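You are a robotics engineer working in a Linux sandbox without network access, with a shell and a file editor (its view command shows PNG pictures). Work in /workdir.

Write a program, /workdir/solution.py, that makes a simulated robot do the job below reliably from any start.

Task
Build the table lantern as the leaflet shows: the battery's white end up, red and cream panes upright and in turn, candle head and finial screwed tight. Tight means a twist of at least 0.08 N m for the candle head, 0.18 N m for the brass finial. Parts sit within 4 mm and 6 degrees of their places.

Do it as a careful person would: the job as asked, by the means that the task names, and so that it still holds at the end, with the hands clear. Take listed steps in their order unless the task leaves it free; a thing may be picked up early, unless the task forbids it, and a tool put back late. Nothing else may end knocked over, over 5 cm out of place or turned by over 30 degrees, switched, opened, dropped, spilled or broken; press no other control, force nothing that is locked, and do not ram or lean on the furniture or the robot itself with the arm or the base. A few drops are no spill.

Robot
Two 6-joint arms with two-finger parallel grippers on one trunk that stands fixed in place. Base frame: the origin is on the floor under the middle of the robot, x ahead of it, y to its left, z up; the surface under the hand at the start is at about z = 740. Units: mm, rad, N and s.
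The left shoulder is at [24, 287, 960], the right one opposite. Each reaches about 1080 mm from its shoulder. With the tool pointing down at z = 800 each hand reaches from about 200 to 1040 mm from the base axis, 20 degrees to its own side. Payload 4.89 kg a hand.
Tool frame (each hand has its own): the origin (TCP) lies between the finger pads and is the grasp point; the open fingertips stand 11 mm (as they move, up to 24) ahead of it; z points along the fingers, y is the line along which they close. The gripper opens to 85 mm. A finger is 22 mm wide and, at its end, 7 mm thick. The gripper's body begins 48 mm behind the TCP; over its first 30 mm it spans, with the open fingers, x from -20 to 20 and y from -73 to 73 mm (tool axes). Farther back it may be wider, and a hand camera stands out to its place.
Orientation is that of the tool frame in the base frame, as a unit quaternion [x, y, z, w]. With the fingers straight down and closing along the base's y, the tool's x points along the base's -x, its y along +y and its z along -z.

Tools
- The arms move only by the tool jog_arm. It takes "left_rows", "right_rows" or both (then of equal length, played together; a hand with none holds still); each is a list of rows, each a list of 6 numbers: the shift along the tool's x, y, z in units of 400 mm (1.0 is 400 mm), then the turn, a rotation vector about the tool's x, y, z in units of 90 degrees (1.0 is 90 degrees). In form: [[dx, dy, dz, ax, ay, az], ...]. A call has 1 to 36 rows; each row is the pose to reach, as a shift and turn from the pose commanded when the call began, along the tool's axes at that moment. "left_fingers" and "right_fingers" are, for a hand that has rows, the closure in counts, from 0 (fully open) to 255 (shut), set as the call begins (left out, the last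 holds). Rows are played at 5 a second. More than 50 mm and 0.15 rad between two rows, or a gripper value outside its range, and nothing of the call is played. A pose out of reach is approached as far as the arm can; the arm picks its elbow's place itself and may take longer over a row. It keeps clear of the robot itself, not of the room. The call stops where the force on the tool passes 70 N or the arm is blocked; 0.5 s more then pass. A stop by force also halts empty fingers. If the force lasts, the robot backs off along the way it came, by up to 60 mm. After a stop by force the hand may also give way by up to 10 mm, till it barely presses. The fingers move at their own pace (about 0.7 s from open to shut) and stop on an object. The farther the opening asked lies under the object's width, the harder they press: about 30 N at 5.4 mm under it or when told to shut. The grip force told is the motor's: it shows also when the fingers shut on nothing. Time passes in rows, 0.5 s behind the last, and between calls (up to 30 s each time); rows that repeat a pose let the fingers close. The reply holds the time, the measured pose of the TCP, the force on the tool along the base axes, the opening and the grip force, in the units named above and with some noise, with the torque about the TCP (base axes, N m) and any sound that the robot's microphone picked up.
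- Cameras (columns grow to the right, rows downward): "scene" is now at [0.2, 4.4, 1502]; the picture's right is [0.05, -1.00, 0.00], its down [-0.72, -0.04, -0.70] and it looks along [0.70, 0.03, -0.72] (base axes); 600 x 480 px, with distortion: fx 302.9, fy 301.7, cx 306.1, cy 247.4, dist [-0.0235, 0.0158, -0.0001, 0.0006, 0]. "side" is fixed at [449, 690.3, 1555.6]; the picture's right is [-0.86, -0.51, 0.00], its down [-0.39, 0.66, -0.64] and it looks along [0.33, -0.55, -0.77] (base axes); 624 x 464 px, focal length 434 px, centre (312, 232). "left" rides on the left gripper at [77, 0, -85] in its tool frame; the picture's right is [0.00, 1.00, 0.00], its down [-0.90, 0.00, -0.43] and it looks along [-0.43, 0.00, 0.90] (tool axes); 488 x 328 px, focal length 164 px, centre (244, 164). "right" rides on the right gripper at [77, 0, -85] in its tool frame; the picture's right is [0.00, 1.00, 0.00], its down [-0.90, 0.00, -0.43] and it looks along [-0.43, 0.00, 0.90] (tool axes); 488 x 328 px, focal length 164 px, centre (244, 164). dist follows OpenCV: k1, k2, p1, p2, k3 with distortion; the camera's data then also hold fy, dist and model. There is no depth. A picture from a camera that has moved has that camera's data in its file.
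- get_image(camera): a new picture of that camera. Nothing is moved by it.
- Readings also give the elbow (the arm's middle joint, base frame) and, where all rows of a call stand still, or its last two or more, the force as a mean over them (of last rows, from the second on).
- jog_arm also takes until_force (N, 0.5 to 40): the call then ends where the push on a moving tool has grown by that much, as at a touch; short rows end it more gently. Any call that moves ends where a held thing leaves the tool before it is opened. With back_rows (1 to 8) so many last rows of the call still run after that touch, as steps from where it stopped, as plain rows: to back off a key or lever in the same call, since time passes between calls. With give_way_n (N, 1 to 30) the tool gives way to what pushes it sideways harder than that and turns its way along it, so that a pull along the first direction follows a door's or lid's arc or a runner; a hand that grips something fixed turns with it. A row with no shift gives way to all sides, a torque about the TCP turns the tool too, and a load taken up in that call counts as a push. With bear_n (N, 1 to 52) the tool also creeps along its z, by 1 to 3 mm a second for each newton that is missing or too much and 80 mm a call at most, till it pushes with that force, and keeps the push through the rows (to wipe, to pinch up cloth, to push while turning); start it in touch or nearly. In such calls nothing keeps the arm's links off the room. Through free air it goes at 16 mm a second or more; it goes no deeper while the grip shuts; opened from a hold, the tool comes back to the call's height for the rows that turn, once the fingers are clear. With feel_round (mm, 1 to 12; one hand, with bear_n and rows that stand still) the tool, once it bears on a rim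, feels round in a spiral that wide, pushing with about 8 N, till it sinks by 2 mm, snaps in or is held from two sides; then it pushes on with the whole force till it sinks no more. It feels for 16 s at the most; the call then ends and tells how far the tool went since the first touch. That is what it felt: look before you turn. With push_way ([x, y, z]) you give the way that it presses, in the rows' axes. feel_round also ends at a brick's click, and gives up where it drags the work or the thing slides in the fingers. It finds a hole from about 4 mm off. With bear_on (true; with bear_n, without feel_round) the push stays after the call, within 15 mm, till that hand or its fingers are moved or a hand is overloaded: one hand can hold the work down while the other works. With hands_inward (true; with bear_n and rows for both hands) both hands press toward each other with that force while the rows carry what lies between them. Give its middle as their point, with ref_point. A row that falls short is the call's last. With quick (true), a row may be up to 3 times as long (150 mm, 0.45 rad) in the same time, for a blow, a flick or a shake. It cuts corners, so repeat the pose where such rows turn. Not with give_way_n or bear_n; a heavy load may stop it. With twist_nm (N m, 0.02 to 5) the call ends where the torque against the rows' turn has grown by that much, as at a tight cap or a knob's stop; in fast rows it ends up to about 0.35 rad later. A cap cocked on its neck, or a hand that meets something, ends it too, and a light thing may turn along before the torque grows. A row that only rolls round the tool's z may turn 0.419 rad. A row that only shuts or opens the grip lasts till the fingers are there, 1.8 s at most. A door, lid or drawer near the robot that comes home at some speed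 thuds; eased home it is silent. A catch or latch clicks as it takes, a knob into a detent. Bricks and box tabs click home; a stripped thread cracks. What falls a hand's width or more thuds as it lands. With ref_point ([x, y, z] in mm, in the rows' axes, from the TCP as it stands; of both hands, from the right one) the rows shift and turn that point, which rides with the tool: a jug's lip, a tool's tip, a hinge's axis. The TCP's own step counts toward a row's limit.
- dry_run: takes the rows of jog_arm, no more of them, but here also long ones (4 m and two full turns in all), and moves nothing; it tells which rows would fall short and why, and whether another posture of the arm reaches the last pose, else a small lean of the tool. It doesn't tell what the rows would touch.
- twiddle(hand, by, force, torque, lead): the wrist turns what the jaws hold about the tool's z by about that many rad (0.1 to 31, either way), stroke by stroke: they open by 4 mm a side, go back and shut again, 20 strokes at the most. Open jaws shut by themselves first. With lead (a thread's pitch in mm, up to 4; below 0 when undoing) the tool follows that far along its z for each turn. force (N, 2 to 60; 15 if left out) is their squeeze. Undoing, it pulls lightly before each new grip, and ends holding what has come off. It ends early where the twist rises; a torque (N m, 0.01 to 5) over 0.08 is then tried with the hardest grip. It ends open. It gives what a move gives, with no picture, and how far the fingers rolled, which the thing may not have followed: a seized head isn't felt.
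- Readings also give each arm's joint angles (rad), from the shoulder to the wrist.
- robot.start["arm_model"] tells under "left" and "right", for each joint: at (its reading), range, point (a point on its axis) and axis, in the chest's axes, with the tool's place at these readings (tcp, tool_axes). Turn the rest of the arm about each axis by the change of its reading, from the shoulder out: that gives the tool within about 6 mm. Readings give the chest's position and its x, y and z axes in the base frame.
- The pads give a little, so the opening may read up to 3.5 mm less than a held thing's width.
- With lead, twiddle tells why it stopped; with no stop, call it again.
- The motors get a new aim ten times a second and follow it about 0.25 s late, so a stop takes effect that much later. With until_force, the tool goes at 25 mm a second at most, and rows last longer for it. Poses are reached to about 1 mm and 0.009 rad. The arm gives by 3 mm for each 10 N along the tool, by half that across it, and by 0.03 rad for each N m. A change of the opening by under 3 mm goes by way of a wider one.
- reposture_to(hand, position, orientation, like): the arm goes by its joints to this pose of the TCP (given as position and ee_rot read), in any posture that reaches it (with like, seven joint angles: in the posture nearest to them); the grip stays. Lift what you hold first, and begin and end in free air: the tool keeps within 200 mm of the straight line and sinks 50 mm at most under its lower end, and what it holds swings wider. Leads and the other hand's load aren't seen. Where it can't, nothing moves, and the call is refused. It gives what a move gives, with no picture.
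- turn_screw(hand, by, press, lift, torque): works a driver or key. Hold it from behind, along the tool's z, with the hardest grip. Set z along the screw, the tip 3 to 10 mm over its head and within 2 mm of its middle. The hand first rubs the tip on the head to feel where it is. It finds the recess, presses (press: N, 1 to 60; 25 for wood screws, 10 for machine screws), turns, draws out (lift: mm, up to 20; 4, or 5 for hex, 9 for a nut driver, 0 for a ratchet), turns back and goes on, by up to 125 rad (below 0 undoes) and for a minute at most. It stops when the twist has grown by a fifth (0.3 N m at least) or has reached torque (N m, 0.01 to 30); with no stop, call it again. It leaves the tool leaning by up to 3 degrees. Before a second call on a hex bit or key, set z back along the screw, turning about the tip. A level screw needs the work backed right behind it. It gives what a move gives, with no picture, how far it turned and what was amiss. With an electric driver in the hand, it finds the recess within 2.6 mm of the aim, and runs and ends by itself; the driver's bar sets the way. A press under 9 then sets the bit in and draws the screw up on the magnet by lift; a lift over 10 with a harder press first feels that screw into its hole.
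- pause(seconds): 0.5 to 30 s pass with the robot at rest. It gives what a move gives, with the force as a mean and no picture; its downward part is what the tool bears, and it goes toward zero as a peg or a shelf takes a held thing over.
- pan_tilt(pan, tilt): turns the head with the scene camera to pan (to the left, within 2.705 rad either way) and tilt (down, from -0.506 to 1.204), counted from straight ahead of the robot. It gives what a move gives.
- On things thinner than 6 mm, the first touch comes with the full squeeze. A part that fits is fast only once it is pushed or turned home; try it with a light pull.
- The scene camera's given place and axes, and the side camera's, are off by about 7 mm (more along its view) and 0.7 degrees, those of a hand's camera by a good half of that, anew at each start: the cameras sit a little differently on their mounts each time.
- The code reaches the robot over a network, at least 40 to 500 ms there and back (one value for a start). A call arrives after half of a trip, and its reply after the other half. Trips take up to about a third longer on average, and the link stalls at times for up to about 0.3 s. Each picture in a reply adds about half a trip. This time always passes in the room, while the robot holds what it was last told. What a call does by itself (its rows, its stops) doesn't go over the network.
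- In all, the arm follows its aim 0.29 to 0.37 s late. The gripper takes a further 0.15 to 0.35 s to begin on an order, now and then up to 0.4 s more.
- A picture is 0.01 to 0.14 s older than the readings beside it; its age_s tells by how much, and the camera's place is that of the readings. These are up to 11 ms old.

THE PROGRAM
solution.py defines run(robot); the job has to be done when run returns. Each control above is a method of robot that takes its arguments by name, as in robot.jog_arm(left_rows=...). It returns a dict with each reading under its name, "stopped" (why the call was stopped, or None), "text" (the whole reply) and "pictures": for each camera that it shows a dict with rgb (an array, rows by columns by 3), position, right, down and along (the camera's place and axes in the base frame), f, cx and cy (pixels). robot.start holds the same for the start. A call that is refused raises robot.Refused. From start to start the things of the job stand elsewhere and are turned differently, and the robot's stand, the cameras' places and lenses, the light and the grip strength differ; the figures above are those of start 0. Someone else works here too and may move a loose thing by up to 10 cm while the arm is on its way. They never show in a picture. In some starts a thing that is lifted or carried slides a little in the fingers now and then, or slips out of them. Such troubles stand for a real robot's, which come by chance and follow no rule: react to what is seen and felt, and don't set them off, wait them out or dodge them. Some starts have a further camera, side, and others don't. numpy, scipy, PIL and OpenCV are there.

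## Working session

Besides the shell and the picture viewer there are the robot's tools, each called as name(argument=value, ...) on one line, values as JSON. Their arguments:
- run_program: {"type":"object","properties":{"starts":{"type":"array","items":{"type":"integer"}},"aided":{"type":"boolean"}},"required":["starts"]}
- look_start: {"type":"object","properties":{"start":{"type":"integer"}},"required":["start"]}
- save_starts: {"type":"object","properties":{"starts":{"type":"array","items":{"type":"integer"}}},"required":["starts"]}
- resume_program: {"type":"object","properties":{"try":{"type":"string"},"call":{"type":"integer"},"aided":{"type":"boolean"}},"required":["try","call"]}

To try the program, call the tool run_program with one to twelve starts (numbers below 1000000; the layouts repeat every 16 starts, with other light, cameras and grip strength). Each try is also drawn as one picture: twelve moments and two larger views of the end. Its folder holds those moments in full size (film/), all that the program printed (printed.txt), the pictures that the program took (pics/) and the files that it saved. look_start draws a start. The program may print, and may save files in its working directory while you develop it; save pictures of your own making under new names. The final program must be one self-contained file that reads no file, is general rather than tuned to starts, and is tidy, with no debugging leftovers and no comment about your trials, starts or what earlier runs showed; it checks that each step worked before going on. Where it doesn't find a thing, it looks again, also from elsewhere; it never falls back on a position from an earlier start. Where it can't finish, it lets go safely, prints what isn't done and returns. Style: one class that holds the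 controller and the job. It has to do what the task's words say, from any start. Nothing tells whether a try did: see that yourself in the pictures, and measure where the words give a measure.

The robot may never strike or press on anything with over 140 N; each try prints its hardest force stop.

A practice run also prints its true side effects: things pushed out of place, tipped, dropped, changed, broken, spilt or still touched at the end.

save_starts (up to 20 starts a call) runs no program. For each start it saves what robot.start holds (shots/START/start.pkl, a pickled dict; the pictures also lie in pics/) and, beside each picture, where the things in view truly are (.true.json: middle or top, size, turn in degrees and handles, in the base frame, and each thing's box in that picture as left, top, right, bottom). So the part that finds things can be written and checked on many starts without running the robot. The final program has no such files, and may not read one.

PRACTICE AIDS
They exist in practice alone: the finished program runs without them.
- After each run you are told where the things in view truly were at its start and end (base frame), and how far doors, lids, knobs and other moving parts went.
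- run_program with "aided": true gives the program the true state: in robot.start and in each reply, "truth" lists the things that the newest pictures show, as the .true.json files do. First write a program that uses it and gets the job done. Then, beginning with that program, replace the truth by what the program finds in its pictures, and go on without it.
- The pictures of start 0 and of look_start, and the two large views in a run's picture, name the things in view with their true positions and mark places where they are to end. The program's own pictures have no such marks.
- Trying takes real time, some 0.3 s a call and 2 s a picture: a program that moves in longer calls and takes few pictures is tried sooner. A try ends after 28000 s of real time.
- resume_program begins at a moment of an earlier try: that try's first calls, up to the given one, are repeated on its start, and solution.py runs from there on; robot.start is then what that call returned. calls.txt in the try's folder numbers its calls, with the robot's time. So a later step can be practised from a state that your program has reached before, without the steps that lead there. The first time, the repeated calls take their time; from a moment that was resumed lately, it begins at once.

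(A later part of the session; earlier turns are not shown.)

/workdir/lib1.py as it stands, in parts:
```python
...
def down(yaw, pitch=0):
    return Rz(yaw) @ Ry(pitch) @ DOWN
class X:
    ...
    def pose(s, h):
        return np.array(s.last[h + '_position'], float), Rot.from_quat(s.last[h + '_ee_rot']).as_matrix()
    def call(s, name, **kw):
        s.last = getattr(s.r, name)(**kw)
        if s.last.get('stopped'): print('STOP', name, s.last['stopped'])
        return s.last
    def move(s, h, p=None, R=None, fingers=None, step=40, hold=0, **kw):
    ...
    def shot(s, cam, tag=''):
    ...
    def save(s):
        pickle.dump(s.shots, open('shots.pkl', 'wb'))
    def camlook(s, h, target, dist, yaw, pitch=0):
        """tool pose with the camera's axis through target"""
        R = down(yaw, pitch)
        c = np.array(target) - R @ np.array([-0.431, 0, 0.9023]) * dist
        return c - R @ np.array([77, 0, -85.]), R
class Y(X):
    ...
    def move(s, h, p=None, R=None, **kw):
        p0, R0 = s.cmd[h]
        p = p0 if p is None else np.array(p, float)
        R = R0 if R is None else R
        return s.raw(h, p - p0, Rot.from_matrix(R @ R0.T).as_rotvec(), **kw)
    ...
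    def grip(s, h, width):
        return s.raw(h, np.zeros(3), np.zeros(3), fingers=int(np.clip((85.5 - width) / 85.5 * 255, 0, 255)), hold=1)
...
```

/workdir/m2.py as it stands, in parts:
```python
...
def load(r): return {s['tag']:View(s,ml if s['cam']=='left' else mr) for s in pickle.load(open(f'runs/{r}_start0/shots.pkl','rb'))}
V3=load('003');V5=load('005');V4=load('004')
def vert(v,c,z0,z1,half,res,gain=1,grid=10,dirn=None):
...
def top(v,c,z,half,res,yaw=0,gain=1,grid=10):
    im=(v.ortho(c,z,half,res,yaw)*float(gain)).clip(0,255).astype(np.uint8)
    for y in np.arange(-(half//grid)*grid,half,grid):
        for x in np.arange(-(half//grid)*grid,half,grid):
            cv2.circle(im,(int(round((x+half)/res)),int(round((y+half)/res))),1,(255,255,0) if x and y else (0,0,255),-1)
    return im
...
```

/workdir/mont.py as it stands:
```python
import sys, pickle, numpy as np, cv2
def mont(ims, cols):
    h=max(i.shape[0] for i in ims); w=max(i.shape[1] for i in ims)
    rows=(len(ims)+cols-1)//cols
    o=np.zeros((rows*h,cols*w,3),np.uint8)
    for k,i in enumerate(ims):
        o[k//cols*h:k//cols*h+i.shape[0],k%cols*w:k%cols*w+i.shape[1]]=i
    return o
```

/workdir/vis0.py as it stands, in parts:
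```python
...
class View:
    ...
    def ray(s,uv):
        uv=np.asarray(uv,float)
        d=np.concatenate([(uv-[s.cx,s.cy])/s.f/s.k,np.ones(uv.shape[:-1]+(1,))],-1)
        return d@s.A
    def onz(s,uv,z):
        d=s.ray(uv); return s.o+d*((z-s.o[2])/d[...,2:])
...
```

View /workdir/v/a.png

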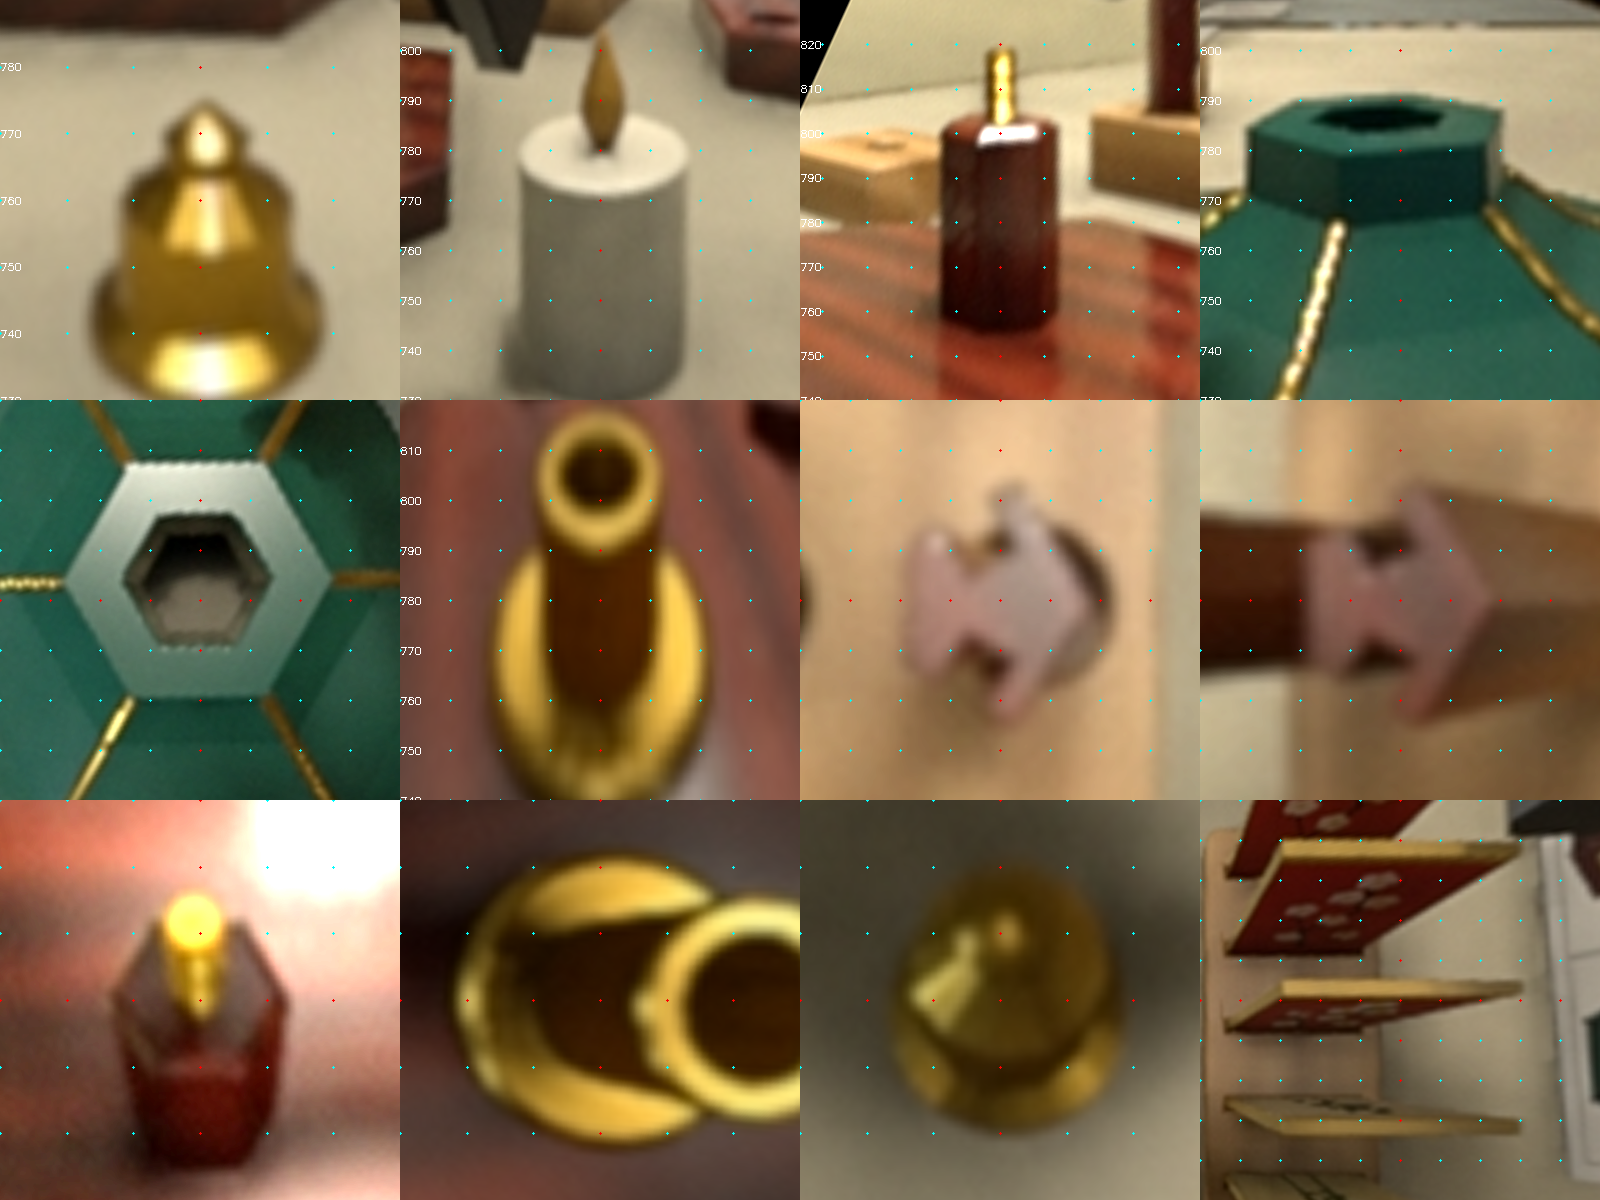

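```bash
cd /workdir; cat lib1.py > solution.py; cat >> solution.py <<'E'
def run(robot):
    x = Y(robot)
    L='left'; Rr='right'
    C=np.array([650,200,1050.])
    x.move(L,C,down(90))
    def view(t,d,tag,pitch=-64.5):
        p,R=x.camlook(Rr,t,d,90,pitch)
        x.move(Rr,p,R,hold=1); x.shot(Rr,tag)
    view(C+[0,0,20],330,'y85')
    for w in (60,35,18,0):
        x.grip(L,w); x.shot(Rr,'y%d'%w); x.shot(L,'own%d'%w)
    x.move(L,C,down(0),hold=1); x.shot(Rr,'x0')
    x.move(L,C,down(150),hold=1); x.shot(Rr,'x150')
    x.move(Rr,[550,-450,1050],down(0))
    x.move(L,[600,500,1150],down(0),hold=1); x.shot(L,'hi')
    x.move(L,[700,250,1100],down(0,-20),hold=1); x.shot(L,'hi2')
    x.move(L,[700,450,1000],down(0,-25),hold=1); x.shot(L,'hi3')
    x.save()
E
```

```text
(no output)
```

run_program(starts=[0], aided=true)

```text
start 0: the program ran to its end; ended at 49 s after 26 calls; force stops 0; side effects: none; picture: runs/006_start0/film.png
truly, at the start (base frame, mm): lantern base middle [824.0, 188.0, 772.0], turned 15.0 degrees; lantern post middle [831.0, 492.0, 817.0], turned 179.0 degrees; red lantern pane middle [857.0, 36.0, 808.0], turned -2.0 degrees; lantern post middle [829.0, 422.0, 817.0], turned 179.0 degrees; cream lantern pane middle [853.0, -69.0, 808.0], turned -2.0 degrees; lantern post middle [827.0, 352.0, 817.0], turned 179.0 degrees; red lantern pane middle [856.0, 1.0, 808.0], turned -2.0 degrees; lantern post middle [885.0, 491.0, 817.0], turned 179.0 degrees; cream lantern pane middle [852.0, -104.0, 808.0], turned -2.0 degrees; lantern post middle [883.0, 421.0, 817.0], turned 179.0 degrees; red lantern pane middle [855.0, -34.0, 808.0], turned -2.0 degrees; lantern post middle [881.0, 351.0, 817.0], turned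 179.0 degrees; cream lantern pane middle [851.0, -139.0, 808.0], turned -2.0 degrees; blue battery middle [986.0, 448.0, 764.0], turned -65.0 degrees; frosted chimney middle [614.0, 111.0, 790.0], turned 4.0 degrees; lantern crown middle [652.0, 408.0, 779.0], turned -94.0 degrees
truly, at the end (base frame, mm): lantern base middle [824.0, 188.0, 772.0], turned 15.0 degrees; lantern post middle [831.0, 492.0, 817.0], turned 179.0 degrees; red lantern pane middle [857.0, 36.0, 808.0], turned -2.0 degrees; lantern post middle [829.0, 422.0, 817.0], turned 179.0 degrees; cream lantern pane middle [853.0, -69.0, 808.0], turned -2.0 degrees; lantern post middle [827.0, 352.0, 817.0], turned 179.0 degrees; red lantern pane middle [856.0, 1.0, 808.0], turned -2.0 degrees; lantern post middle [885.0, 491.0, 817.0], turned 179.0 degrees; cream lantern pane middle [852.0, -104.0, 808.0], turned -2.0 degrees; lantern post middle [883.0, 421.0, 817.0], turned 179.0 degrees; red lantern pane middle [855.0, -34.0, 808.0], turned -2.0 degrees; lantern post middle [881.0, 351.0, 817.0], turned 179.0 degrees; cream lantern pane middle [851.0, -139.0, 808.0], turned -2.0 degrees; blue battery middle [986.0, 448.0, 764.0], turned -65.0 degrees; frosted chimney middle [614.0, 111.0, 790.0], turned 4.0 degrees; lantern crown middle [652.0, 408.0, 779.0], turned -94.0 degrees
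```

```bash
cd /workdir; cat > m3.py <<'E'
from m2 import *
V6=load('006')
o=[]
for r in ('004','005'):
  for s in pickle.load(open(f'runs/{r}_start0/shots.pkl','rb')):
    h=s['cam']; R=Rot.from_quat(s[h+'_ee_rot']).as_matrix()
    o.append(np.r_[R.T@(s['position']-np.array(s[h+'_position'])),R.T@s['along'],R.T@s['right']])
print(np.median(o,0).round(4),np.std(o,0).round(4))
ims=[]
for t in ('y85','y35','y0','x0'):
    v=V6[t]; p=np.array(v.pic['left_position'])
    ims.append(vert(v,p,p[2]-40,p[2]+310,110 if t!='x0' else 170,.6,2.2,20,0))
    print(t,p)
a=np.hstack(ims)
b=np.hstack([cv2.resize(V6[t].rgb.astype(np.uint8)[:,:,::-1],None,fx=1.08,fy=1.08) for t in ('own60','own18','hi2')])
cv2.imwrite('v/a.png',mont([a,b],1)[:a.shape[0]+b.shape[0]])
E
python3 m3.py
```

```text
[ 7.66099e+01  9.93000e-02 -8.47001e+01 -4.30700e-01  4.00000e-04
  9.02500e-01  7.00000e-04  1.00000e+00 -0.00000e+00] [0.3324 0.299  0.3973 0.0008 0.001  0.0004 0.0008 0.     0.0012]
y85 [ 649.9  200.5 1051. ]
y35 [ 649.9  200.5 1050.9]
y0 [ 649.9  200.5 1050.9]
x0 [ 649.7  200.3 1050.3]
```

View /workdir/v/a.png

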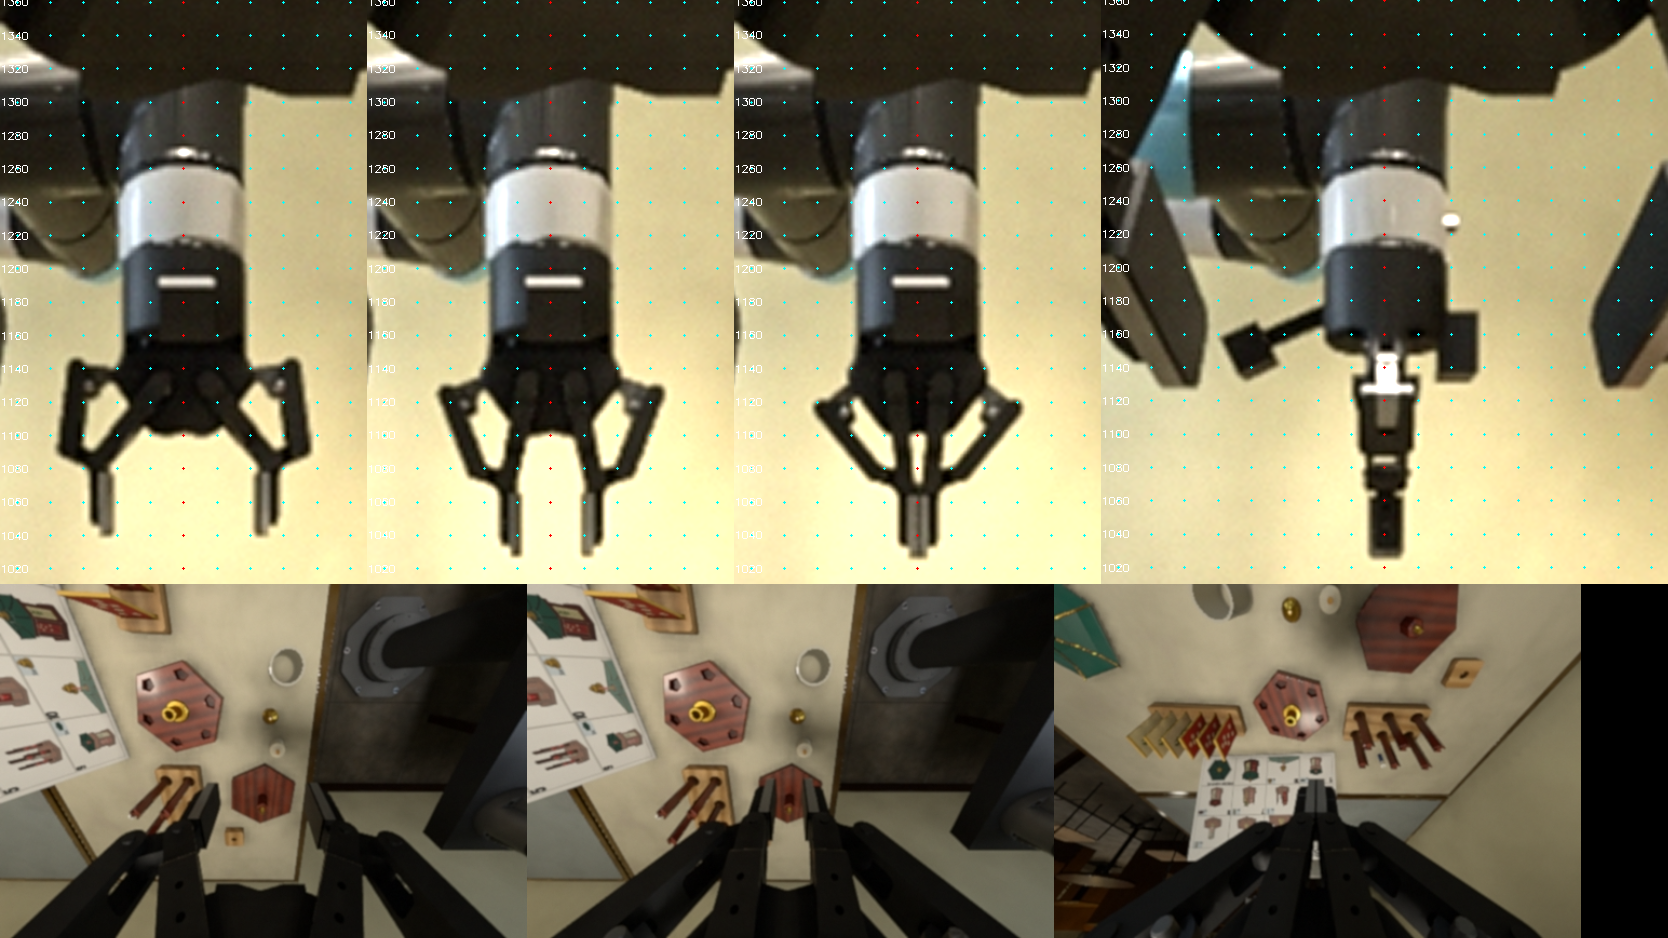

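```bash
cd /workdir; cat > m4.py <<'E'
from m2 import *
V6=load('006')
def lab(v,box,sc):
    x0,y0,x1,y1=box
    im=cv2.resize(v.rgb.astype(np.uint8)[y0:y1,x0:x1,::-1].copy(),None,fx=sc,fy=sc,interpolation=cv2.INTER_CUBIC); return im
ims=[top(V3['posts_top'],(856,421),766,130,.5,-1.5),top(V3['posts'],(856,421),766,130,.5,-1.5),top(V3['panes'],(854,-51.5),762,130,.5,-2),
 top(V6['own60'],(854,-51.5),762,130,.5,-2),top(V3['block'],(760,530),760,65,.25),vert(V3['leaflet'],(986,448),730,800,35,.135)]
cv2.imwrite('v/a.png',mont(ims,3))
v=V3['leaflet']
def u(x,y): return [487-((x+.5)/2.5-.5),327-((y+.5)/2.5-.5)]
bl=v.onz(u(431,634),741); br=v.onz(u(1056,605),741); print(bl,br,np.linalg.norm(bl-br))
sd=View(pickle.load(open('shots/0/start.pkl','rb'))['pictures']['side'])
def w(x,y): return [(x+.5)/3.5-.5+80,(y+.5)/3.5-.5+30]
def tri(obs):
    A=np.zeros((3,3));b=np.zeros(3)
    for v,uv in obs:
        d=v.ray(uv); d/=np.linalg.norm(d); M=np.eye(3)-np.outer(d,d); A+=M;b+=M@v.o
    return np.linalg.solve(A,b).round(1)
print('top left',tri([(v,u(419,166)),(sd,w(131,408))]),'side bl',sd.onz(w(434,788),740),sd.onz(w(742,428),740),'foot',sd.onz(w(216,690),740))
E
python3 m4.py
```

```text
[976.87114535 304.74024064 741.        ] [ 998.82438922 -122.71214603  741.        ] 428.01575646077066
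top left [1120.4  309.7 1007.2] side bl [976.8738005  298.81148578 740.        ] [ 998.88072346 -117.4931539   740.        ] foot [1164.25996129  310.89855499  740.        ]
```

View /workdir/v/a.png

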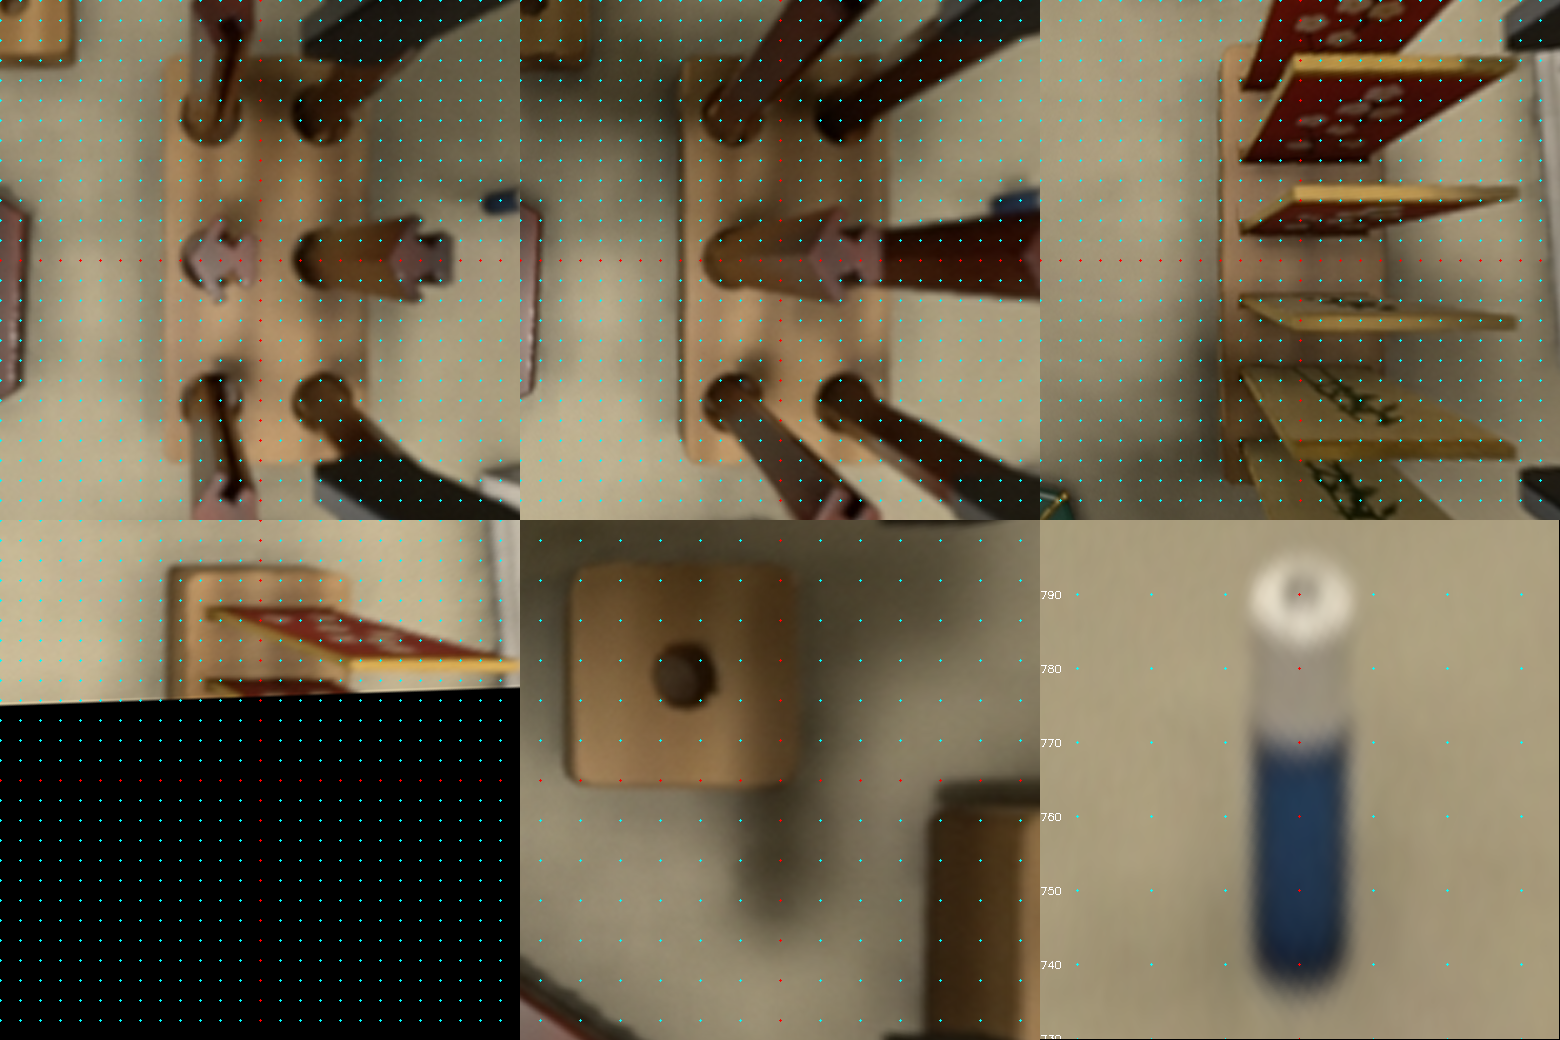

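```bash
cd /workdir; cat lib1.py > solution.py; cat >> solution.py <<'E'
def run(robot):
    x = Y(robot)
    L='left'; Rr='right'
    for h in (L,Rr):
        p=x.pose(h)[0]; x.move(h,[p[0],p[1],1120])
    x.move(Rr,[450,-480,1120],down(0))
    for k,(p,t) in enumerate([([600,120,1120],12),([730,400,1090],5),([600,600,1120],12)]):
        x.move(L,p,down(0,-t),hold=1); x.shot(L,'s%d'%k)
    x.move(L,[430,620,1120],down(0))
    for k,(p,t) in enumerate([([650,-20,1100],8),([620,-300,1120],12)]):
        x.move(Rr,p,down(0,-t),hold=1); x.shot(Rr,'r%d'%k)
    x.move(Rr,[430,-560,1120],down(0))
    x.call('pan_tilt',pan=.15,tilt=.8); x.shot('scene','scene')
    x.save()
E
```

```text
(no output)
```

run_program(starts=[16,17,18,19,20,21,22,23], aided=true)

```text
start 16: the program ran to its end; ended at 28 s after 17 calls; force stops 0; side effects: none; picture: runs/007_start16/film.png
truly, at the start (base frame, mm): lantern base middle [824.0, 188.0, 772.0], turned 15.0 degrees; lantern post middle [831.0, 492.0, 817.0], turned 179.0 degrees; red lantern pane middle [857.0, 36.0, 808.0], turned -2.0 degrees; lantern post middle [829.0, 422.0, 817.0], turned 179.0 degrees; cream lantern pane middle [853.0, -69.0, 808.0], turned -2.0 degrees; lantern post middle [828.0, 352.0, 817.0], turned 179.0 degrees; red lantern pane middle [856.0, 1.0, 808.0], turned -2.0 degrees; lantern post middle [885.0, 490.0, 817.0], turned 179.0 degrees; cream lantern pane middle [852.0, -104.0, 808.0], turned -2.0 degrees; lantern post middle [883.0, 420.0, 817.0], turned 179.0 degrees; red lantern pane middle [855.0, -34.0, 808.0], turned -2.0 degrees; lantern post middle [882.0, 350.0, 817.0], turned 179.0 degrees; cream lantern pane middle [851.0, -139.0, 808.0], turned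 -2.0 degrees; blue battery middle [986.0, 447.0, 764.0], turned -65.0 degrees; frosted chimney middle [614.0, 111.0, 790.0], turned 4.0 degrees; lantern crown middle [652.0, 407.0, 779.0], turned -94.0 degrees
truly, at the end (base frame, mm): lantern base middle [824.0, 188.0, 772.0], turned 15.0 degrees; lantern post middle [831.0, 492.0, 817.0], turned 179.0 degrees; red lantern pane middle [857.0, 36.0, 808.0], turned -2.0 degrees; lantern post middle [829.0, 422.0, 817.0], turned 179.0 degrees; cream lantern pane middle [853.0, -69.0, 808.0], turned -2.0 degrees; lantern post middle [828.0, 352.0, 817.0], turned 179.0 degrees; red lantern pane middle [856.0, 1.0, 808.0], turned -2.0 degrees; lantern post middle [885.0, 490.0, 817.0], turned 179.0 degrees; cream lantern pane middle [852.0, -104.0, 808.0], turned -2.0 degrees; lantern post middle [883.0, 420.0, 817.0], turned 179.0 degrees; red lantern pane middle [855.0, -34.0, 808.0], turned -2.0 degrees; lantern post middle [882.0, 350.0, 817.0], turned 179.0 degrees; cream lantern pane middle [851.0, -139.0, 808.0], turned -2.0 degrees; blue battery middle [986.0, 447.0, 764.0], turned -65.0 degrees; frosted chimney middle [614.0, 111.0, 790.0], turned 4.0 degrees; lantern crown middle [652.0, 407.0, 779.0], turned -94.0 degrees

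start 17: the program ran to its end; ended at 23 s after 17 calls; force stops 0; side effects: none; picture: runs/007_start17/film.png
truly, at the start (base frame, mm): lantern base middle [664.0, 50.0, 772.0], turned 105.0 degrees; lantern post middle [796.0, 359.0, 817.0], turned 172.0 degrees; red lantern pane middle [800.0, -130.0, 808.0], turned 10.0 degrees; lantern post middle [786.0, 290.0, 817.0], turned 172.0 degrees; cream lantern pane middle [818.0, -233.0, 808.0], turned 10.0 degrees; lantern post middle [775.0, 220.0, 817.0], turned 172.0 degrees; red lantern pane middle [806.0, -164.0, 808.0], turned 10.0 degrees; lantern post middle [849.0, 351.0, 817.0], turned 172.0 degrees; cream lantern pane middle [824.0, -267.0, 808.0], turned 10.0 degrees; lantern post middle [839.0, 282.0, 817.0], turned 172.0 degrees; red lantern pane middle [812.0, -199.0, 808.0], turned 10.0 degrees; lantern post middle [829.0, 212.0, 817.0], turned 172.0 degrees; cream lantern pane middle [830.0, -302.0, 808.0], turned 10.0 degrees; blue battery middle [749.0, 432.0, 764.0], turned 3.0 degrees; frosted chimney middle [598.0, -125.0, 790.0], turned 60.0 degrees; lantern crown middle [603.0, 286.0, 779.0], turned -177.0 degrees
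truly, at the end (base frame, mm): lantern base middle [664.0, 50.0, 772.0], turned 105.0 degrees; lantern post middle [796.0, 359.0, 817.0], turned 172.0 degrees; red lantern pane middle [800.0, -130.0, 808.0], turned 10.0 degrees; lantern post middle [786.0, 290.0, 817.0], turned 172.0 degrees; cream lantern pane middle [818.0, -233.0, 808.0], turned 10.0 degrees; lantern post middle [775.0, 220.0, 817.0], turned 172.0 degrees; red lantern pane middle [806.0, -164.0, 808.0], turned 10.0 degrees; lantern post middle [849.0, 351.0, 817.0], turned 172.0 degrees; cream lantern pane middle [824.0, -267.0, 808.0], turned 10.0 degrees; lantern post middle [839.0, 282.0, 817.0], turned 172.0 degrees; red lantern pane middle [812.0, -199.0, 808.0], turned 10.0 degrees; lantern post middle [829.0, 212.0, 817.0], turned 172.0 degrees; cream lantern pane middle [830.0, -302.0, 808.0], turned 10.0 degrees; blue battery middle [749.0, 432.0, 764.0], turned 3.0 degrees; frosted chimney middle [598.0, -125.0, 790.0], turned 60.0 degrees; lantern crown middle [603.0, 286.0, 779.0], turned -177.0 degrees

start 18: the program ran to its end; ended at 24 s after 17 calls; force stops 0; side effects: none; picture: runs/007_start18/film.png
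truly, at the start (base frame, mm): lantern base middle [836.0, 143.0, 772.0], turned -92.0 degrees; lantern post middle [870.0, 507.0, 817.0], turned 179.0 degrees; red lantern pane middle [924.0, -12.0, 808.0], turned -3.0 degrees; lantern post middle [869.0, 437.0, 817.0], turned 179.0 degrees; cream lantern pane middle [918.0, -117.0, 808.0], turned -3.0 degrees; lantern post middle [868.0, 367.0, 817.0], turned 179.0 degrees; red lantern pane middle [922.0, -47.0, 808.0], turned -3.0 degrees; lantern post middle [924.0, 506.0, 817.0], turned 179.0 degrees; cream lantern pane middle [917.0, -152.0, 808.0], turned -3.0 degrees; lantern post middle [923.0, 436.0, 817.0], turned 179.0 degrees; red lantern pane middle [920.0, -82.0, 808.0], turned -3.0 degrees; lantern post middle [922.0, 366.0, 817.0], turned 179.0 degrees; cream lantern pane middle [915.0, -186.0, 808.0], turned -3.0 degrees; blue battery middle [596.0, 182.0, 764.0], turned 72.0 degrees; frosted chimney middle [699.0, 228.0, 790.0], turned -69.0 degrees; lantern crown middle [706.0, 383.0, 779.0], turned -99.0 degrees
truly, at the end (base frame, mm): lantern base middle [836.0, 143.0, 772.0], turned -92.0 degrees; lantern post middle [870.0, 507.0, 817.0], turned 179.0 degrees; red lantern pane middle [924.0, -12.0, 808.0], turned -3.0 degrees; lantern post middle [869.0, 437.0, 817.0], turned 179.0 degrees; cream lantern pane middle [918.0, -117.0, 808.0], turned -3.0 degrees; lantern post middle [868.0, 367.0, 817.0], turned 179.0 degrees; red lantern pane middle [922.0, -47.0, 808.0], turned -3.0 degrees; lantern post middle [924.0, 506.0, 817.0], turned 179.0 degrees; cream lantern pane middle [917.0, -152.0, 808.0], turned -3.0 degrees; lantern post middle [923.0, 436.0, 817.0], turned 179.0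 degrees; red lantern pane middle [920.0, -82.0, 808.0], turned -3.0 degrees; lantern post middle [922.0, 366.0, 817.0], turned 179.0 degrees; cream lantern pane middle [915.0, -186.0, 808.0], turned -3.0 degrees; blue battery middle [596.0, 182.0, 764.0], turned 72.0 degrees; frosted chimney middle [699.0, 228.0, 790.0], turned -69.0 degrees; lantern crown middle [706.0, 383.0, 779.0], turned -99.0 degrees

start 19: the program ran to its end; ended at 28 s after 17 calls; force stops 0; side effects: none; picture: runs/007_start19/film.png
truly, at the start (base frame, mm): lantern base middle [776.0, 104.0, 772.0], turned 90.0 degrees; lantern post middle [791.0, 394.0, 817.0], turned 178.0 degrees; red lantern pane middle [774.0, -61.0, 808.0], turned 1.0 degrees; lantern post middle [788.0, 324.0, 817.0], turned 178.0 degrees; cream lantern pane middle [776.0, -166.0, 808.0], turned 1.0 degrees; lantern post middle [785.0, 254.0, 817.0], turned 178.0 degrees; red lantern pane middle [774.0, -96.0, 808.0], turned 1.0 degrees; lantern post middle [845.0, 392.0, 817.0], turned 178.0 degrees; cream lantern pane middle [776.0, -201.0, 808.0], turned 1.0 degrees; lantern post middle [842.0, 322.0, 817.0], turned 178.0 degrees; red lantern pane middle [775.0, -131.0, 808.0], turned 1.0 degrees; lantern post middle [839.0, 252.0, 817.0], turned 178.0 degrees; cream lantern pane middle [777.0, -236.0, 808.0], turned 1.0 degrees; blue battery middle [845.0, 522.0, 764.0], turned 139.0 degrees; frosted chimney middle [607.0, 1.0, 790.0], turned 162.0 degrees; lantern crown middle [644.0, 329.0, 779.0], turned -98.0 degrees
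truly, at the end (base frame, mm): lantern base middle [776.0, 104.0, 772.0], turned 90.0 degrees; lantern post middle [791.0, 394.0, 817.0], turned 178.0 degrees; red lantern pane middle [774.0, -61.0, 808.0], turned 1.0 degrees; lantern post middle [788.0, 324.0, 817.0], turned 178.0 degrees; cream lantern pane middle [776.0, -166.0, 808.0], turned 1.0 degrees; lantern post middle [785.0, 254.0, 817.0], turned 178.0 degrees; red lantern pane middle [774.0, -96.0, 808.0], turned 1.0 degrees; lantern post middle [845.0, 392.0, 817.0], turned 178.0 degrees; cream lantern pane middle [776.0, -201.0, 808.0], turned 1.0 degrees; lantern post middle [842.0, 322.0, 817.0], turned 178.0 degrees; red lantern pane middle [775.0, -131.0, 808.0], turned 1.0 degrees; lantern post middle [839.0, 252.0, 817.0], turned 178.0 degrees; cream lantern pane middle [777.0, -236.0, 808.0], turned 1.0 degrees; blue battery middle [845.0, 522.0, 764.0], turned 139.0 degrees; frosted chimney middle [607.0, 1.0, 790.0], turned 162.0 degrees; lantern crown middle [644.0, 329.0, 779.0], turned -98.0 degrees

start 20: the program ran to its end; ended at 27 s after 17 calls; force stops 0; side effects: none; picture: runs/007_start20/film.png
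truly, at the start (base frame, mm): lantern base middle [807.0, 262.0, 772.0], turned -90.0 degrees; lantern post middle [798.0, 574.0, 817.0], turned -175.0 degrees; red lantern pane middle [869.0, 67.0, 808.0], turned -5.0 degrees; lantern post middle [805.0, 505.0, 817.0], turned -175.0 degrees; cream lantern pane middle [859.0, -37.0, 808.0], turned -5.0 degrees; lantern post middle [811.0, 435.0, 817.0], turned -175.0 degrees; red lantern pane middle [866.0, 32.0, 808.0], turned -5.0 degrees; lantern post middle [852.0, 579.0, 817.0], turned -175.0 degrees; cream lantern pane middle [856.0, -72.0, 808.0], turned -5.0 degrees; lantern post middle [858.0, 510.0, 817.0], turned -175.0 degrees; red lantern pane middle [862.0, -2.0, 808.0], turned -5.0 degrees; lantern post middle [865.0, 440.0, 817.0], turned -175.0 degrees; cream lantern pane middle [852.0, -107.0, 808.0], turned -5.0 degrees; blue battery middle [913.0, 692.0, 764.0], turned 148.0 degrees; frosted chimney middle [591.0, 203.0, 790.0], turned 166.0 degrees; lantern crown middle [651.0, 502.0, 779.0], turned -96.0 degrees
truly, at the end (base frame, mm): lantern base middle [807.0, 262.0, 772.0], turned -90.0 degrees; lantern post middle [798.0, 574.0, 817.0], turned -175.0 degrees; red lantern pane middle [869.0, 67.0, 808.0], turned -5.0 degrees; lantern post middle [805.0, 505.0, 817.0], turned -175.0 degrees; cream lantern pane middle [859.0, -37.0, 808.0], turned -5.0 degrees; lantern post middle [811.0, 435.0, 817.0], turned -175.0 degrees; red lantern pane middle [866.0, 32.0, 808.0], turned -5.0 degrees; lantern post middle [852.0, 579.0, 817.0], turned -175.0 degrees; cream lantern pane middle [856.0, -72.0, 808.0], turned -5.0 degrees; lantern post middle [858.0, 510.0, 817.0], turned -175.0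 degrees; red lantern pane middle [862.0, -2.0, 808.0], turned -5.0 degrees; lantern post middle [865.0, 440.0, 817.0], turned -175.0 degrees; cream lantern pane middle [852.0, -107.0, 808.0], turned -5.0 degrees; blue battery middle [913.0, 692.0, 764.0], turned 148.0 degrees; frosted chimney middle [591.0, 203.0, 790.0], turned 166.0 degrees; lantern crown middle [651.0, 502.0, 779.0], turned -96.0 degrees

start 21: the program ran to its end; ended at 28 s after 17 calls; force stops 0; side effects: none; picture: runs/007_start21/film.png
truly, at the start (base frame, mm): lantern base middle [782.0, 278.0, 772.0], turned -91.0 degrees; lantern post middle [847.0, 612.0, 817.0], turned -176.0 degrees; red lantern pane middle [855.0, 52.0, 808.0], turned 3.0 degrees; lantern post middle [852.0, 542.0, 817.0], turned -176.0 degrees; cream lantern pane middle [860.0, -53.0, 808.0], turned 3.0 degrees; lantern post middle [856.0, 473.0, 817.0], turned -176.0 degrees; red lantern pane middle [857.0, 17.0, 808.0], turned 3.0 degrees; lantern post middle [901.0, 616.0, 817.0], turned -176.0 degrees; cream lantern pane middle [862.0, -88.0, 808.0], turned 3.0 degrees; lantern post middle [906.0, 546.0, 817.0], turned -176.0 degrees; red lantern pane middle [859.0, -18.0, 808.0], turned 3.0 degrees; lantern post middle [910.0, 476.0, 817.0], turned -176.0 degrees; cream lantern pane middle [864.0, -123.0, 808.0], turned 3.0 degrees; blue battery middle [577.0, 452.0, 764.0], turned 58.0 degrees; frosted chimney middle [586.0, 341.0, 790.0], turned 43.0 degrees; lantern crown middle [701.0, 504.0, 779.0], turned -86.0 degrees
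truly, at the end (base frame, mm): lantern base middle [782.0, 278.0, 772.0], turned -91.0 degrees; lantern post middle [847.0, 612.0, 817.0], turned -176.0 degrees; red lantern pane middle [855.0, 52.0, 808.0], turned 3.0 degrees; lantern post middle [852.0, 542.0, 817.0], turned -176.0 degrees; cream lantern pane middle [860.0, -53.0, 808.0], turned 3.0 degrees; lantern post middle [856.0, 473.0, 817.0], turned -176.0 degrees; red lantern pane middle [857.0, 17.0, 808.0], turned 3.0 degrees; lantern post middle [901.0, 616.0, 817.0], turned -176.0 degrees; cream lantern pane middle [862.0, -88.0, 808.0], turned 3.0 degrees; lantern post middle [906.0, 546.0, 817.0], turned -176.0 degrees; red lantern pane middle [859.0, -18.0, 808.0], turned 3.0 degrees; lantern post middle [910.0, 476.0, 817.0], turned -176.0 degrees; cream lantern pane middle [864.0, -123.0, 808.0], turned 3.0 degrees; blue battery middle [577.0, 452.0, 764.0], turned 58.0 degrees; frosted chimney middle [586.0, 341.0, 790.0], turned 43.0 degrees; lantern crown middle [701.0, 504.0, 779.0], turned -86.0 degrees

start 22: the program ran to its end; ended at 23 s after 17 calls; force stops 0; side effects: none; picture: runs/007_start22/film.png
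truly, at the start (base frame, mm): lantern base middle [829.0, 259.0, 772.0], turned -102.0 degrees; lantern post middle [818.0, 562.0, 817.0], turned 175.0 degrees; red lantern pane middle [828.0, 103.0, 808.0], turned 21.0 degrees; lantern post middle [813.0, 493.0, 817.0], turned 175.0 degrees; cream lantern pane middle [866.0, 5.0, 808.0], turned 21.0 degrees; lantern post middle [807.0, 423.0, 817.0], turned 175.0 degrees; red lantern pane middle [841.0, 71.0, 808.0], turned 21.0 degrees; lantern post middle [872.0, 558.0, 817.0], turned 175.0 degrees; cream lantern pane middle [878.0, -27.0, 808.0], turned 21.0 degrees; lantern post middle [867.0, 488.0, 817.0], turned 175.0 degrees; red lantern pane middle [853.0, 38.0, 808.0], turned 21.0 degrees; lantern post middle [861.0, 419.0, 817.0], turned 175.0 degrees; cream lantern pane middle [891.0, -60.0, 808.0], turned 21.0 degrees; blue battery middle [865.0, 646.0, 764.0], turned 111.0 degrees; frosted chimney middle [653.0, 135.0, 790.0], turned -112.0 degrees; lantern crown middle [627.0, 489.0, 779.0], turned -89.0 degrees
truly, at the end (base frame, mm): lantern base middle [829.0, 259.0, 772.0], turned -102.0 degrees; lantern post middle [818.0, 562.0, 817.0], turned 175.0 degrees; red lantern pane middle [828.0, 103.0, 808.0], turned 21.0 degrees; lantern post middle [813.0, 493.0, 817.0], turned 175.0 degrees; cream lantern pane middle [866.0, 5.0, 808.0], turned 21.0 degrees; lantern post middle [807.0, 423.0, 817.0], turned 175.0 degrees; red lantern pane middle [841.0, 71.0, 808.0], turned 21.0 degrees; lantern post middle [872.0, 558.0, 817.0], turned 175.0 degrees; cream lantern pane middle [878.0, -27.0, 808.0], turned 21.0 degrees; lantern post middle [867.0, 488.0, 817.0], turned 175.0 degrees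; red lantern pane middle [853.0, 38.0, 808.0], turned 21.0 degrees; lantern post middle [861.0, 419.0, 817.0], turned 175.0 degrees; cream lantern pane middle [891.0, -60.0, 808.0], turned 21.0 degrees; blue battery middle [865.0, 646.0, 764.0], turned 111.0 degrees; frosted chimney middle [653.0, 135.0, 790.0], turned -112.0 degrees; lantern crown middle [627.0, 489.0, 779.0], turned -89.0 degrees

start 23: the program ran to its end; ended at 29 s after 17 calls; force stops 0; side effects: none; picture: runs/007_start23/film.png
truly, at the start (base frame, mm): lantern base middle [803.0, 101.0, 772.0], turned -90.0 degrees; lantern post middle [797.0, 391.0, 817.0], turned -171.0 degrees; red lantern pane middle [845.0, -106.0, 808.0], turned -2.0 degrees; lantern post middle [809.0, 322.0, 817.0], turned -171.0 degrees; cream lantern pane middle [841.0, -211.0, 808.0], turned -2.0 degrees; lantern post middle [820.0, 253.0, 817.0], turned -171.0 degrees; red lantern pane middle [844.0, -141.0, 808.0], turned -2.0 degrees; lantern post middle [851.0, 400.0, 817.0], turned -171.0 degrees; cream lantern pane middle [840.0, -246.0, 808.0], turned -2.0 degrees; lantern post middle [862.0, 331.0, 817.0], turned -171.0 degrees; red lantern pane middle [843.0, -176.0, 808.0], turned -2.0 degrees; lantern post middle [874.0, 262.0, 817.0], turned -171.0 degrees; cream lantern pane middle [839.0, -281.0, 808.0], turned -2.0 degrees; blue battery middle [762.0, 592.0, 764.0], turned -9.0 degrees; frosted chimney middle [642.0, 105.0, 790.0], turned -32.0 degrees; lantern crown middle [633.0, 340.0, 779.0], turned -90.0 degrees
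truly, at the end (base frame, mm): lantern base middle [803.0, 101.0, 772.0], turned -90.0 degrees; lantern post middle [797.0, 391.0, 817.0], turned -171.0 degrees; red lantern pane middle [845.0, -106.0, 808.0], turned -2.0 degrees; lantern post middle [809.0, 322.0, 817.0], turned -171.0 degrees; cream lantern pane middle [841.0, -211.0, 808.0], turned -2.0 degrees; lantern post middle [820.0, 253.0, 817.0], turned -171.0 degrees; red lantern pane middle [844.0, -141.0, 808.0], turned -2.0 degrees; lantern post middle [851.0, 400.0, 817.0], turned -171.0 degrees; cream lantern pane middle [840.0, -246.0, 808.0], turned -2.0 degrees; lantern post middle [862.0, 331.0, 817.0], turned -171.0 degrees; red lantern pane middle [843.0, -176.0, 808.0], turned -2.0 degrees; lantern post middle [874.0, 262.0, 817.0], turned -171.0 degrees; cream lantern pane middle [839.0, -281.0, 808.0], turned -2.0 degrees; blue battery middle [762.0, 592.0, 764.0], turned -9.0 degrees; frosted chimney middle [642.0, 105.0, 790.0], turned -32.0 degrees; lantern crown middle [633.0, 340.0, 779.0], turned -90.0 degrees
```

```bash
cd /workdir; python3 - <<'E'
import pickle,cv2,numpy as np
from mont import mont
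ims=[]
for s,ks in ((16,(0,1,5)),(18,(0,2,3)),(20,(1,2,4)),(21,(0,3,5))):
    S=pickle.load(open(f'runs/007_start{s}/shots.pkl','rb'))
    for k in ks:
        im=np.ascontiguousarray(S[k]['rgb'][:,:,::-1]); 
        if k==5: im=im[90:418,56:544].copy()
        cv2.putText(im,f"{s} {S[k]['tag']}",(5,20),0,0.6,(0,255,255),1); ims.append(im)
cv2.imwrite('v/a.png',mont(ims,3))
E
```

```text
(no output)
```

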